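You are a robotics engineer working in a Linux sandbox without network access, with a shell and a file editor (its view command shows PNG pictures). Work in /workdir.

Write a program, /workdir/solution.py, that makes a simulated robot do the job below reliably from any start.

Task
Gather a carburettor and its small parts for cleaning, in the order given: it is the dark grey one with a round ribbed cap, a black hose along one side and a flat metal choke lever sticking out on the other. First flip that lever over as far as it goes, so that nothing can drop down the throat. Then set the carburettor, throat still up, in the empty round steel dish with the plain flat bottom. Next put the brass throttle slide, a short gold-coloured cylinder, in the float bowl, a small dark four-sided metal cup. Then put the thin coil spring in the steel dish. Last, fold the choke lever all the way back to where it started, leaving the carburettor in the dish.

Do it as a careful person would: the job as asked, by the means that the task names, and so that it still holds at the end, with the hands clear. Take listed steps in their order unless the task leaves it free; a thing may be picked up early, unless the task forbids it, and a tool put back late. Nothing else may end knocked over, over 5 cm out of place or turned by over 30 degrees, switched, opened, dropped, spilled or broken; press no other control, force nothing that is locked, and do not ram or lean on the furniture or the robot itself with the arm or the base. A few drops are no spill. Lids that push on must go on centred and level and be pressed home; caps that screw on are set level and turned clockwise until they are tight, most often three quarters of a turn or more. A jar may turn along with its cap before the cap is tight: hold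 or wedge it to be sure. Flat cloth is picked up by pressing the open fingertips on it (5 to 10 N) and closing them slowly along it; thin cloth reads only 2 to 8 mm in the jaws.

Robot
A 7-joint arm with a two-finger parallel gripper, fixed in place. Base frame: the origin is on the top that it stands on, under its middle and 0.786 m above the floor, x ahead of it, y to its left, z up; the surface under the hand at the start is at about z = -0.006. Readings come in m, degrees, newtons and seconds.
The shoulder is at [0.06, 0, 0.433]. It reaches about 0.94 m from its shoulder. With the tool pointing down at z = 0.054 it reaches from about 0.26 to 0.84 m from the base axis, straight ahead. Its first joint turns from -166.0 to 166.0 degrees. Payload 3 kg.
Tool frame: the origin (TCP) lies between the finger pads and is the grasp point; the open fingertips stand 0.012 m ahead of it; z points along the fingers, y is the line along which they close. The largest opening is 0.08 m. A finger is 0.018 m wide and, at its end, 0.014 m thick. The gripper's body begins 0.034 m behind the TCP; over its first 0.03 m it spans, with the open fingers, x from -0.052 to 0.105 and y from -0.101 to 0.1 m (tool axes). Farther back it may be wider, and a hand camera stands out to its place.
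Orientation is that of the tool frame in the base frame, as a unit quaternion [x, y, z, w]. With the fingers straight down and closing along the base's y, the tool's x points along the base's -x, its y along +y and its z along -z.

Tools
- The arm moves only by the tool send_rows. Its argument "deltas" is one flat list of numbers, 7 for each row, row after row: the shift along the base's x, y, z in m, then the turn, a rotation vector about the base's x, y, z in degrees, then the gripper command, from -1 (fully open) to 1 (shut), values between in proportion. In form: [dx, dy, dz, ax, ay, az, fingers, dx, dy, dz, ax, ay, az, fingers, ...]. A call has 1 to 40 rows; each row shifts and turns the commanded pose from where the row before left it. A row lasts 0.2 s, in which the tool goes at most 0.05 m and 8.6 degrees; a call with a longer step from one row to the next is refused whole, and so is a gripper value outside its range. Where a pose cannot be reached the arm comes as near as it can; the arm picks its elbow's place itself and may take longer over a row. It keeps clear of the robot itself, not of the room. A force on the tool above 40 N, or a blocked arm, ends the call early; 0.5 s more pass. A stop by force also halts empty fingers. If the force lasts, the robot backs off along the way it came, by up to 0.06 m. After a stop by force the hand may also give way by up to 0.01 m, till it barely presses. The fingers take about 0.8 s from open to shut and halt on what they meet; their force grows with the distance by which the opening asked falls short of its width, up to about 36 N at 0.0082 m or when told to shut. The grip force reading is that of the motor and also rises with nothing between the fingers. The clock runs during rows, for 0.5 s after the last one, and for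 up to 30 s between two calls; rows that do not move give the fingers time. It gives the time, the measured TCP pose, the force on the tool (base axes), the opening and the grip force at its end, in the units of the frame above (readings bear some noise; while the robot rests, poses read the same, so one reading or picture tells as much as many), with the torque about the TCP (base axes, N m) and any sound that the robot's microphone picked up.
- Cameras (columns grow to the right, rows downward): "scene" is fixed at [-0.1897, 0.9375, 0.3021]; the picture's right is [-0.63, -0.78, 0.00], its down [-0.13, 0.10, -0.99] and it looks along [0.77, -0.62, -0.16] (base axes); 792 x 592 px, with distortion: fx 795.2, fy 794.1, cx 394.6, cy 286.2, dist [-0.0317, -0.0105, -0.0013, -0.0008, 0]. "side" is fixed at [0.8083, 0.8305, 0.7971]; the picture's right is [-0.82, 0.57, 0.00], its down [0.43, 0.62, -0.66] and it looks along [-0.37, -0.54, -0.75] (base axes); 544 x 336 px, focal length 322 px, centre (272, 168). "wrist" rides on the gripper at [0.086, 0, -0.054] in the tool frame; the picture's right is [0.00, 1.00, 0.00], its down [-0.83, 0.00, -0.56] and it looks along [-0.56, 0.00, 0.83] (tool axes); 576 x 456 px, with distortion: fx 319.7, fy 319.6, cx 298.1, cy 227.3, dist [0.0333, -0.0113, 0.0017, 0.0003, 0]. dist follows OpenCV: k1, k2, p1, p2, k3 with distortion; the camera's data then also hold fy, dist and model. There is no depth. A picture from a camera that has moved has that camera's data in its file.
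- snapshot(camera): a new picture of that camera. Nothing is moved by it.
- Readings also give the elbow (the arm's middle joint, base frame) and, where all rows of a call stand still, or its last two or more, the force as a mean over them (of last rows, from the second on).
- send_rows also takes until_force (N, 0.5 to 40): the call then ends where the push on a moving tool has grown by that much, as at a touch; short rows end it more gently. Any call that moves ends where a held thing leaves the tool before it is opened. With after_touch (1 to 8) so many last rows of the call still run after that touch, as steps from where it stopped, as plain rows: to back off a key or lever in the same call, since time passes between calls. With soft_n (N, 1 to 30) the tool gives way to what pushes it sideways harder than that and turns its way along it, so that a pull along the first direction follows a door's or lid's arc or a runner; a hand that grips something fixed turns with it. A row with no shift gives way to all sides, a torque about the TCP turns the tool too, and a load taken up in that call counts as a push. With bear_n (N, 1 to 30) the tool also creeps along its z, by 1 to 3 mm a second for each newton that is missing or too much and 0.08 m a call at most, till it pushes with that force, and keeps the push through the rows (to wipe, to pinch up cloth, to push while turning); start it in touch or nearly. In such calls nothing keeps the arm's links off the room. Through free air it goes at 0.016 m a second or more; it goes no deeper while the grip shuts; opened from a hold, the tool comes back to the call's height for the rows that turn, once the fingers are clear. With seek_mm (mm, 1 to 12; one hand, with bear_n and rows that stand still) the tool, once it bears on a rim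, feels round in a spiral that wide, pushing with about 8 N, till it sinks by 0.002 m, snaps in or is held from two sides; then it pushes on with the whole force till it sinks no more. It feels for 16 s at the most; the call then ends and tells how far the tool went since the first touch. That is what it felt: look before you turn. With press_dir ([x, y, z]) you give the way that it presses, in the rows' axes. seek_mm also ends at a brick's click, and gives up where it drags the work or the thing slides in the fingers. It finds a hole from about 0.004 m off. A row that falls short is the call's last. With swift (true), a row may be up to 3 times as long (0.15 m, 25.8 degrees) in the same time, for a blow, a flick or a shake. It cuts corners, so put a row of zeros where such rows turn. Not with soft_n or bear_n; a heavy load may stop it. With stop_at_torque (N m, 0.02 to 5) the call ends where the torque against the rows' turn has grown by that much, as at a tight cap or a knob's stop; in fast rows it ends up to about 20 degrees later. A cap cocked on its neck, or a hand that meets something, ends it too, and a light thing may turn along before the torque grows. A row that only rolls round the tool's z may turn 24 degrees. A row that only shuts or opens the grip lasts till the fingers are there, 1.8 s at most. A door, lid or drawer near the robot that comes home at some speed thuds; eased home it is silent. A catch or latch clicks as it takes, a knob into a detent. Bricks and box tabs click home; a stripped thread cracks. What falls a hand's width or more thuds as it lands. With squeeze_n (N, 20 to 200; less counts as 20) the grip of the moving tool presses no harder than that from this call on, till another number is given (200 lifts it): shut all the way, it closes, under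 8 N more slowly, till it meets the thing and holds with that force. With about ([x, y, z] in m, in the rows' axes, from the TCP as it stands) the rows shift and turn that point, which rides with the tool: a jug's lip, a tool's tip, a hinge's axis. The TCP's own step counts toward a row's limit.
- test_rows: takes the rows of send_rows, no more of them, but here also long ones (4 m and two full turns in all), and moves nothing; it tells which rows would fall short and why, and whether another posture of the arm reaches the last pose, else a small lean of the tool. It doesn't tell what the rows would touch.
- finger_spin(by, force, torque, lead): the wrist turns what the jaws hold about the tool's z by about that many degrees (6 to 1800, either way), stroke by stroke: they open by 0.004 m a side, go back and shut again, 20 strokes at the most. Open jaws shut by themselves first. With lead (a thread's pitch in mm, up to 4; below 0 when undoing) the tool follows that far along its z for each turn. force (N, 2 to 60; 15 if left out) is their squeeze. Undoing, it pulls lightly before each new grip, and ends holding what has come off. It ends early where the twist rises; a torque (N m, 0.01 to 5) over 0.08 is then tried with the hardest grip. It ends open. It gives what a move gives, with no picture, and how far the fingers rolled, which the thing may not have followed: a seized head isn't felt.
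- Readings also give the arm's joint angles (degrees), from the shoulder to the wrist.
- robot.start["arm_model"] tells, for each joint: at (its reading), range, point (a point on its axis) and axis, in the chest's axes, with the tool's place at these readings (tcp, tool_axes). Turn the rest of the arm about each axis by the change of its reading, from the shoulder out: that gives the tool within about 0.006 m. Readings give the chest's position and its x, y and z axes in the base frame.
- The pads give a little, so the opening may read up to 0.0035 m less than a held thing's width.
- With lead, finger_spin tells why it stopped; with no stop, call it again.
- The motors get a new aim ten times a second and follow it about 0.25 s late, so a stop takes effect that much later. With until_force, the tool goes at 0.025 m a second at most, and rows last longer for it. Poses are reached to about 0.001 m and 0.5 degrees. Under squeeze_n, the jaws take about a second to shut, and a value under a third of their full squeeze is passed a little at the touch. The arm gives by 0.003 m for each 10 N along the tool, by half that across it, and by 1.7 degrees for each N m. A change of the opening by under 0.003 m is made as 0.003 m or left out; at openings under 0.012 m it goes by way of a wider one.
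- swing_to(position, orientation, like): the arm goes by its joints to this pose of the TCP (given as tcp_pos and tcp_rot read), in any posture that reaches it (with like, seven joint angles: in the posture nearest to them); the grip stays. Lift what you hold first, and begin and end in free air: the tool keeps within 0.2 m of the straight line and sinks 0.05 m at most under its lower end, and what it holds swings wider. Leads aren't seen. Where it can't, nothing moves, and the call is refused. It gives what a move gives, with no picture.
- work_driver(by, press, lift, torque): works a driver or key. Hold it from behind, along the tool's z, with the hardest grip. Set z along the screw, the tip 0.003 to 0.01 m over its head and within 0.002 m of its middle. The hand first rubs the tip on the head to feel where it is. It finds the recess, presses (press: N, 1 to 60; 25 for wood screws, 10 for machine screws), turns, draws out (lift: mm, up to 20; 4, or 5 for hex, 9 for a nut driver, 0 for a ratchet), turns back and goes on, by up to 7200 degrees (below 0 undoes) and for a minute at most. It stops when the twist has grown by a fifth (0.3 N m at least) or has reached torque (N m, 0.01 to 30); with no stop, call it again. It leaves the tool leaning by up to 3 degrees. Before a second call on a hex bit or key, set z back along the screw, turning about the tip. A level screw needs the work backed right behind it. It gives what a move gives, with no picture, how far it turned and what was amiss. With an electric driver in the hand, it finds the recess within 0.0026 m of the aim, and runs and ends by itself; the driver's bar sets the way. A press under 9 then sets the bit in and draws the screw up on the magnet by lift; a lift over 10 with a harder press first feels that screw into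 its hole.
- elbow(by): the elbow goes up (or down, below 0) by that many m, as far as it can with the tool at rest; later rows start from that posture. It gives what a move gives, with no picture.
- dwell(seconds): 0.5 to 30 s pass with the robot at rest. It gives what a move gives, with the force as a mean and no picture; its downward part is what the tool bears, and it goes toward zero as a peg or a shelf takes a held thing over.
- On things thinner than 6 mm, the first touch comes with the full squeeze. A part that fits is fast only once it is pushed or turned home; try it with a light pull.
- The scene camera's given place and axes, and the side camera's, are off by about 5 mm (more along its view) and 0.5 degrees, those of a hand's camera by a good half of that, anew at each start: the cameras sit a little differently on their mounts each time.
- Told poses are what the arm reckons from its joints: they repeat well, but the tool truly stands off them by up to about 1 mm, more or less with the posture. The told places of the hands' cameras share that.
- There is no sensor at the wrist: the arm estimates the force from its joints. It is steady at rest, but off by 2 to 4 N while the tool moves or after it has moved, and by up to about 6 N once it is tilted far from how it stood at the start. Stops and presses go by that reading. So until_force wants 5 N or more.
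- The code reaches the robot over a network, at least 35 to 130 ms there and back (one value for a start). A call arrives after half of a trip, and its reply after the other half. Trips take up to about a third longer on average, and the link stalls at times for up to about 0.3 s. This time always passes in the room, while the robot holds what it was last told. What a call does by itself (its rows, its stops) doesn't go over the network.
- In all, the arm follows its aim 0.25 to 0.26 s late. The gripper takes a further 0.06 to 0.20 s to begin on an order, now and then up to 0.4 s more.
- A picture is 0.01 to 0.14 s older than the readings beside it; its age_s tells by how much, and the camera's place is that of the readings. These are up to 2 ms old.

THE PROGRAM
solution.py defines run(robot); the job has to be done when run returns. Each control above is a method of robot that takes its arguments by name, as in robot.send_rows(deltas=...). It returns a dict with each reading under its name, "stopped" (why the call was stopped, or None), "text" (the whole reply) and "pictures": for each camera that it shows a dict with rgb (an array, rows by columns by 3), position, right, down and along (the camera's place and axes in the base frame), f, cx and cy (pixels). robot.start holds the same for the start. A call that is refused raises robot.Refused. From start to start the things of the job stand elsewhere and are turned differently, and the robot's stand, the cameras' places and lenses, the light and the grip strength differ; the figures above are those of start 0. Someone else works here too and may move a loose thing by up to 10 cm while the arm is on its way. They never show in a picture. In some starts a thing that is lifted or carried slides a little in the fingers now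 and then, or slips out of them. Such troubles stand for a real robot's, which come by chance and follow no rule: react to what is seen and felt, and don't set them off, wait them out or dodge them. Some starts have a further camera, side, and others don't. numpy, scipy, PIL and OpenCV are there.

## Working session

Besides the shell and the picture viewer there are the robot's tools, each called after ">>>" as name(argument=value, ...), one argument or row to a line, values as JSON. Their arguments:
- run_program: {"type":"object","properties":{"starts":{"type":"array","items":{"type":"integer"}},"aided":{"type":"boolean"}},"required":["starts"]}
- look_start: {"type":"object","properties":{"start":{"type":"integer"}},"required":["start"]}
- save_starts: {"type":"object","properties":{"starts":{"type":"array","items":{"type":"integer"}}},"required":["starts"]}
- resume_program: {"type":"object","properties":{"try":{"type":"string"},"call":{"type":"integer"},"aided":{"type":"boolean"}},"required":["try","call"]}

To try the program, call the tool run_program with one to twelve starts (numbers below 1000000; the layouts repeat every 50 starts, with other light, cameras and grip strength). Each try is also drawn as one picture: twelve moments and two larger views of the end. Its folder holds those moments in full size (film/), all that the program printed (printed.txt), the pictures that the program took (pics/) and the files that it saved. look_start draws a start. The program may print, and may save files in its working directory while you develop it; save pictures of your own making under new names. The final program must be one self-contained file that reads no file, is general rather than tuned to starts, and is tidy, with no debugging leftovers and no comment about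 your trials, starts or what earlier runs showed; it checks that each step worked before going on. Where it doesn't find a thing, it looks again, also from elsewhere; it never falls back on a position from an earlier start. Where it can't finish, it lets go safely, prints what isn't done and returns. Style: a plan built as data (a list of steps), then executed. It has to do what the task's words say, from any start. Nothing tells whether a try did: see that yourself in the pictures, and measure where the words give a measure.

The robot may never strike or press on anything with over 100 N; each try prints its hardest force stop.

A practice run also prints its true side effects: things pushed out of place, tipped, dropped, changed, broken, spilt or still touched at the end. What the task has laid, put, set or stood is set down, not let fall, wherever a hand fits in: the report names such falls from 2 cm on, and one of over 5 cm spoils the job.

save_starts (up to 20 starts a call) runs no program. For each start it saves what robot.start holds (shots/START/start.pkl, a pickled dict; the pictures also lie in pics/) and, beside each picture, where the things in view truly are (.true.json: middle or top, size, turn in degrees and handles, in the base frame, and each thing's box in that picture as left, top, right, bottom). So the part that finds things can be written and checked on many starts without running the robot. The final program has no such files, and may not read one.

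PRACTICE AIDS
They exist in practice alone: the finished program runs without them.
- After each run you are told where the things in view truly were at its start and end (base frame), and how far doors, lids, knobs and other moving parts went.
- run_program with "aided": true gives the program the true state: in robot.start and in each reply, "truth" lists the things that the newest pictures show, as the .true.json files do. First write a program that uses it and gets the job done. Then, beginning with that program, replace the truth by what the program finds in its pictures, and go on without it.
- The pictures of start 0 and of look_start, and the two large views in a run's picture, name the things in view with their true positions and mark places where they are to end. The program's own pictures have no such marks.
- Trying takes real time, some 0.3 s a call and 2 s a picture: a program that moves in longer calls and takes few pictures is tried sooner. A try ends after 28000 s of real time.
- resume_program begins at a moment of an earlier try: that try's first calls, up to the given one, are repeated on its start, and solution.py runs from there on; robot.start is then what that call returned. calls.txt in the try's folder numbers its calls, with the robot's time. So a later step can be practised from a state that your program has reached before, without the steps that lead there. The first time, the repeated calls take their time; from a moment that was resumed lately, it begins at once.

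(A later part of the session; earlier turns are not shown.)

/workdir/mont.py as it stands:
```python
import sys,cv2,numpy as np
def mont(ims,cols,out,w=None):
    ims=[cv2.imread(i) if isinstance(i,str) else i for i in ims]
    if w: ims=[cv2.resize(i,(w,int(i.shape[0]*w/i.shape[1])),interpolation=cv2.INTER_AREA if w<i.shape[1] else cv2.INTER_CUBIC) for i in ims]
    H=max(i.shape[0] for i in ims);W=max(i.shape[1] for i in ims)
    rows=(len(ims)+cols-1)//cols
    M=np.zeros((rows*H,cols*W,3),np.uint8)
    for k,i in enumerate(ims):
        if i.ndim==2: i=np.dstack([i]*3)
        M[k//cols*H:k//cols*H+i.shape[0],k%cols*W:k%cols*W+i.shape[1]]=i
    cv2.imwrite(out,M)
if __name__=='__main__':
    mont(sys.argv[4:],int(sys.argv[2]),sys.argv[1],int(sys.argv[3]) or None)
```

```bash
cd /workdir && grep -B2 -A1 "bowl z0 1.0\|spring z0" runs/011_start0/log.txt | cut -c1-150; echo; grep -B2 -A1 "dish.* 0.91\|spring z" runs/012_start6/log.txt | cut -c1-150; echo; grep -B2 "spring z" runs/012_start10/log.txt | cut -c1-150; cat dev/show.py dev/vis.py dev/ev.py dev/crops.py
```

```text
    see steel dish z0 1.70 [0.5324 0.5996] 0.0 err 0.8
STEP put the throttle slide in the float bowl bench -0.0075 [ 1.2 -1.9 -2.7  6.5 -6.   2.6]
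    see float bowl z0 1.00 [0.3336 0.1264] 111.4 err 1.5
    see float bowl z0 1.18 [0.3354 0.1254] 112.0 err 0.8
--
STEP put the spring in the steel dish bench -0.0075 [ 1.2 -1.9 -2.7  6.5 -6.   2.6]
    see spring z-0 1.08 [0.4888 0.1833] 118.7 err 1.1
    see spring z0 1.26 [0.4892 0.1829] 118.7 err 1.6
    see spring z-0 0.99 [0.4867 0.181 ] 125.7 err 3.3
    see spring z0 1.06 [0.4877 0.1843] 120.6 err 0.4
t120.5 n6  [0.4839, 0.1967, 0.1195] ypr 112 22 0 F[0.0, 1.0, -1.5] o0.08  
  pic 24 inspect_spring
    see spring z0 1.23 [0.4882 0.183 ] 119.6 err 1.1
t122.4 n4  [0.4754, 0.2044, 0.0985] ypr 120 32 -0 F[0.7, 2.7, -1.3] o0.0235  
  pic 25 confirm_spring
    see spring z0 1.13 [0.4879 0.1834] 121.0 err 0.6
t124.0 n3  [0.4761, 0.204, 0.0239] ypr 121 32 -0 F[1.0, 1.5, -1.8] o0.0235  

STEP set the carburettor in the steel dish bench -0.0106 [ 3.9  1.5 -1.   1.7 -4.9  1.9]
    see steel dish z-0 1.57 [0.4709 0.5102] 0.0 err 2.8
    see steel dish z0 0.91 [0.4734 0.51  ] 0.0 err 2.0
t39.5 n7  [0.4708, 0.5132, 0.1706] ypr 95 22 0 F[1.8, -1.4, 0.6] o0.08  
--
    see throttle slide z3 1.34 [0.3357 0.3547] 103.3 err 0.4
STEP put the spring in the steel dish bench -0.0106 [ 3.9  1.5 -1.   1.7 -4.9  1.9]
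    see spring z0 1.07 [0.5057 0.0266] 70.7 err 9.1
    see spring z-0 2.68 [0.5079 0.0342] 71.3 err 1.3
t113.5 n11  [0.5044, 0.0487, 0.1198] ypr 104 22 0 F[1.2, -1.9, 1.4] o0.0797  
  pic 26 inspect_spring
    see spring z0 2.46 [0.5073 0.0352] 71.7 err 1.7
t116.1 n8  [0.5139, 0.0579, 0.0942] ypr 72 32 -0 F[1.3, -1.7, 3.1] o0.0236  
  pic 27 confirm_spring
    see spring z0 2.06 [0.5079 0.0352] 70.7 err 1.1
t117.5 n3  [0.5158, 0.0581, 0.0211] ypr 71 32 0 F[1.3, -1.6, 2.6] o0.0236  
--
  pic 29 confirm_dish
    see steel dish z0 1.48 [0.4724 0.5121] 0.0 err 0.6
    see spring z14 0.80 [0.493 0.528] 168.0 err 2.3
STEP fold the choke lever back bench -0.0106 [ 3.9  1.5 -1.   1.7 -4.9  1.9]

    see throttle slide z4 1.56 [0.4563 0.4948] 138.7 err 0.7
STEP put the spring in the steel dish bench -0.0037 [ 2.2  0.6  2.9  3.3 -2.1  0.6]
    see spring z0 1.06 [0.1718 0.4714] 115.0 err 3.1
    see spring z-0 1.26 [0.1682 0.4723] 114.0 err 3.7
    see spring z-0 1.26 [0.1675 0.4718] 116.3 err 3.7
    see spring z-0 1.59 [0.1648 0.4686] 111.6 err 5.3
t110.8 n10  [0.153, 0.4779, 0.12] ypr 139 22 -0 F[-0.9, 2.4, 1.4] o0.0798  
  pic 21 inspect_spring
    see spring z0 1.91 [0.1692 0.4701] 114.0 err 1.4
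t113.2 n6  [0.1599, 0.4927, 0.1027] ypr 114 32 -0 F[-2.3, 2.8, 0.0] o0.0236  
  pic 22 confirm_spring
    see spring z0 1.78 [0.1698 0.4693] 115.7 err 0.4
--
  pic 24 confirm_dish
    see steel dish z0 1.34 [0.4247 0.0792] 0.0 err 1.0
    see spring z14 1.36 [0.4388 0.035 ] 17.3 err 0.1
import sys,glob,pickle,cv2,numpy as np
sys.path.insert(0,'/workdir')
from mont import mont
def load(pat): return [pickle.load(open(f,'rb')) for f in sorted(glob.glob(pat))]
def bgr(d): return np.ascontiguousarray(d['pic']['rgb'][:,:,::-1])
def crop(d,h=110,k=2.5):
    im=bgr(d); cx,cy=int(d['pic']['cx']),int(d['pic']['cy'])
    return cv2.resize(im[cy-h:cy+h,cx-h:cx+h],None,fx=k,fy=k,interpolation=cv2.INTER_CUBIC)
def gam(im,g=0.6): return (255*(im/255.)**g).astype(np.uint8)
def project(pic,P):
    d=np.asarray(P,float)-pic['position']; z=d@pic['along']
    x=d@pic['right']/z; y=d@pic['down']/z
    k1,k2,p1,p2,k3=pic.get('dist',np.zeros(5)); r2=x*x+y*y; k=1+r2*(k1+r2*(k2+r2*k3))
    return np.stack([pic['cx']+pic['f']*(x*k+2*p1*x*y+p2*(r2+2*x*x)),pic['cy']+pic.get('fy',pic['f'])*(y*k+p1*(r2+2*y*y)+2*p2*x*y)],-1)
def ortho(pic,c,yaw,z,half,res):
    n=int(round(half/res)); a=np.arange(-n,n+1)*res; U,V=np.meshgrid(a,-a); t=np.radians(yaw)
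    P=np.stack([c[0]+U*np.cos(t)-V*np.sin(t),c[1]+U*np.sin(t)+V*np.cos(t),np.full_like(U,z)],-1)
    uv=project(pic,P).astype(np.float32)
    return cv2.remap(np.ascontiguousarray(pic['rgb'][:,:,::-1]),uv[...,0],uv[...,1],cv2.INTER_CUBIC)
def grid(im,res,step=0.01):
    n=im.shape[0]//2; o=im.copy(); k=int(n*res/step)
    for i in range(-k,k+1):
        p=int(round(n+i*step/res)); col=(0,0,255) if i==0 else (0,255,255)
        cv2.line(o,(p,0),(p,2*n),col,1); cv2.line(o,(0,p),(2*n,p),col,1)
    o=cv2.addWeighted(o,0.3,im,0.7,0)
    for i in range(-k,k+1):
        p=int(round(n+i*step/res))
        cv2.putText(o,str(int(round(i*step*1000))),(p+1,12),0,0.4,(255,255,255)); cv2.putText(o,str(int(round(-i*step*1000))),(1,p-2),0,0.4,(255,255,255))
    return o
def L(f):
    d=pickle.load(open(f,'rb')); d['file']=f
    if 'png' in d['pic']: d['pic']['rgb']=cv2.imdecode(d['pic'].pop('png'),1)
    return d
def load(pat): return [L(f) for f in sorted(glob.glob(pat))]
import sys,os,time; sys.path.insert(0,'/workdir/dev'); os.chdir('/workdir')
from show import *
for f in ['1_head','2_arm','3a_view','3b_models']:
    if os.path.exists(f'src/{f}.py'): exec(compile(open(f'src/{f}.py').read(),f'src/{f}.py','exec'))
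NAMES=dict(carb='lever-choke carburettor',dish='steel parts dish',slide='brass throttle slide',bowl='large float bowl',spring='throttle spring')
def tool(d):
    y,r,p=(Rotation.from_quat(d['reading']['tcp_rot'])*Rotation.from_quat([0,1,0,0])).as_euler('ZXY',degrees=True)
    return Pose(np.array(d['reading']['tcp_pos']),y,p,r)
def true_place(d,k):
    t=d['T'].get(NAMES[k])
    if t is None: return None
    return Place(np.array(t['centre'][:2]+[t['centre'][2]-dict(carb=.036,dish=.021,slide=.0085,bowl=.012,spring=.0053)[k]]),t['yaw']-90*(k=='carb'))
HULL=dict(carb=box((-.058,.066),(-.056,.044),(0,.06)),slide=box((-.021,.021),(-.011,.011),(-.002,.019)),spring=box((-.032,.032),(-.007,.007),(-.001,.012)))
def mkview(d,mount):
    tl=tool(d); ld=[]
    for k in HULL:
        if d['held'] and d['held'].split()[-1]==NAMES[k].split()[-1]: ld=[tl.rotation.inv().apply(true_place(d,k).point(HULL[k])-tl.at)]
    return take_view(d['pic'],tl,d['reading']['opening'],mount,ld)
def calib(r):
    f=r+'/cal.npy'
    if not os.path.exists(f):
        ds=load(r+'/s*calib.pkl'); mid=np.append(true_place(ds[0],'carb').at[:2],-0.005)
        vs=[mkview(d,np.zeros(6)) for d in ds]
        if len(vs)<4: vs+=sorted([mkview(d,np.zeros(6)) for d in load(r+'/s*survey.pkl')],key=lambda v:np.linalg.norm(v.pixels(mid)-[288,228]))[:1]
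        m,b=calibrate(vs,mid); np.save(f,np.append(m,b))
        print(r,np.round(m[:3]*1e3,1),np.round(np.degrees(m[3:]),2),round(1e3*(b-ds[0]['T'][NAMES['carb']]['foot_top_z'][0]),1))
    x=np.load(f); return x[:6],x[6]
def RUNS(): return [r for r in sorted(glob.glob('runs/*')) if len(glob.glob(r+'/s*calib.pkl'))>=3 and glob.glob(r+'/s*survey.pkl') and r not in('runs/007_start5','runs/007_start32')]
def dataset(pat='*',runs=None):
    for r in runs or RUNS():
        m,b=calib(r)
        for f in sorted(glob.glob(f'{r}/s???_{pat}.pkl')):
            d=L(f); d['view']=mkview(d,m); d['bench']=b; yield d
import sys; sys.path.insert(0,'/workdir/dev')
from vis import *
from multiprocessing import Pool
cv2.setNumThreads(1)
TH=dict(carb=CARBURETTOR,dish=DISH,bowl=BOWL,slide=SLIDE,spring=SPRING)
def work(a):
    r,keys=a; out=[]
    for d in dataset(runs=[r]):
        v=d['view']; o=Overhead(v,d['bench']); H=v.at[2]-d['bench']
        mid=v.points(np.array([[288.,228.]]),d['bench'])[0]
        for k in keys:
            if d['held'] and d['held'].split()[-1]==NAMES[k].split()[-1]: continue
            tp=true_place(d,k); z=d['bench']; raised=tp is not None and tp.at[2]-z>0.004 or (k=='slide' and tp and true_place(d,'bowl') and apart(tp.at,true_place(d,'bowl').at)<0.02)
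            if raised: z+=0.0035 if k=='slide' else 0.014
            vis=0
            if tp is not None:
                m=TH[k].marks[0]; vis=o.read('clear',(complex(*tp.at[:2])+m.spots*np.exp(1j*np.radians(tp.yaw)))[None],z+m.heights,0.0006).mean()
            ss=o.search(TH[k],np.append(mid[:2],z),min(0.42,1.3*H)); hit=False
            base=dict(k=k,file=d['file'],vis=vis,raised=bool(raised),tag=d['tag'],held=d['held'],carb_in=true_place(d,'carb') is not None and true_place(d,'carb').at[2]-d['bench']>0.006)
            for s in ss:
                e=np.inf if tp is None else apart(s.place.at,tp.at); per=TH[k].period
                ey=(s.place.yaw-tp.yaw+per/2)%per-per/2 if per and tp else 0
                f=[p[0]/m.weight for p,m in zip(o.parts(TH[k].marks,np.array([complex(*s.place.at[:2])]),np.array([s.place.yaw]),z,0.0006),TH[k].marks)]
                pos=e<0.012 and abs(ey)<20
                if hit and e<0.05: continue
                dl=(s.place.at-tp.at) if tp else np.zeros(3)
                out.append(dict(base,pos=pos,e=e,ey=ey,score=s.score,f=f,place=(s.place.at,s.place.yaw),dist=np.linalg.norm(v.at-s.place.at),own=(dl@heading(tp.yaw),dl@heading(tp.yaw+90)) if tp else None)); hit|=pos
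            if not hit and vis>0.9: out.append(dict(base,pos=None,dist=np.linalg.norm(v.at-tp.at),place=(tp.at,tp.yaw),score=0))
    return out
def report(R,k):
    R=[x for x in R if x['k']==k]
    for lo,hi in((0,0.29),(0.29,0.42),(0.42,0.7)):
        S=[x for x in R if lo<x['dist']<=hi]; P=[x for x in S if x['pos'] and x['vis']>0.9]; N=sorted([x['score'] for x in S if x['pos'] is not None and not x['pos']])
        if not P: continue
        sc=np.array([x['score'] for x in P]); e=np.array([x['e'] for x in P])*1e3; ey=np.abs([x['ey'] for x in P])
        print(f"{k} <{hi}: n={len(P)} miss={sum(x['pos'] is None for x in S)} score {np.round(np.percentile(sc,[0,5,50]),2)} neg top {np.round(N[-1:-12:-5],2)} err {np.round(np.percentile(e,[50,95,100]),1)} yaw {np.round(np.percentile(ey,[50,95,100]),1)} bias {np.round(1e3*np.mean([x['own'] for x in P],0),1)} {np.mean([x['ey'] for x in P]):.1f}")
if __name__=='__main__':
    keys=sys.argv[1].split(','); t0=time.time()
    with Pool(2) as p: R=sum(p.map(work,[(r,keys) for r in RUNS()],1),[])
    for k in keys: pickle.dump([x for x in R if x['k']==k],open(f'dev/ev_{k}.pkl','wb')); report(R,k)
    print(round(time.time()-t0),'s')
import sys; sys.path.insert(0,'/workdir/dev')
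from vis import *
def tile(x,half=0.05,w=160):
    d=L(x['file']); v=mkview(d,calib(os.path.dirname(x['file']))[0]); at=x['place'][0]
    u=v.pixels(at+up(0.008)); r=half*320/((at-v.at)@v.axes[2]); k=w/2/r
    im=cv2.warpAffine(gam(bgr(d),0.75),np.array([[k,0,w/2-k*u[0]],[0,k,w/2-k*u[1]]]),(w,w),flags=cv2.INTER_CUBIC)
    cv2.putText(im,f"{x['score']:.2f} {x['dist']:.2f} {x['file'].split('start')[1][:7].replace('/s0','/')}",(1,11),0,0.38,(0,255,0) if x['pos'] else (0,255,255) if x['pos'] is None else (255,255,255)); return im
if __name__=='__main__':
    k=sys.argv[1]; dmax=float(sys.argv[2]); n1,n2=int(sys.argv[3]),int(sys.argv[4]); R=[x for x in pickle.load(open(f'dev/ev_{k}.pkl','rb')) if x['dist']<dmax and (len(sys.argv)<6 or eval(sys.argv[5]))]
    P=sorted([x for x in R if (x['pos'] or x['pos'] is None) and x['vis']>0.9],key=lambda x:x['score'])[:n1]
    N=sorted([x for x in R if x['pos'] is not None and not x['pos']],key=lambda x:-x['score'])[:n2]
    mont([tile(x,0.1 if k in('carb','dish') else 0.05) for x in P+N],12,'v/a.png')
```

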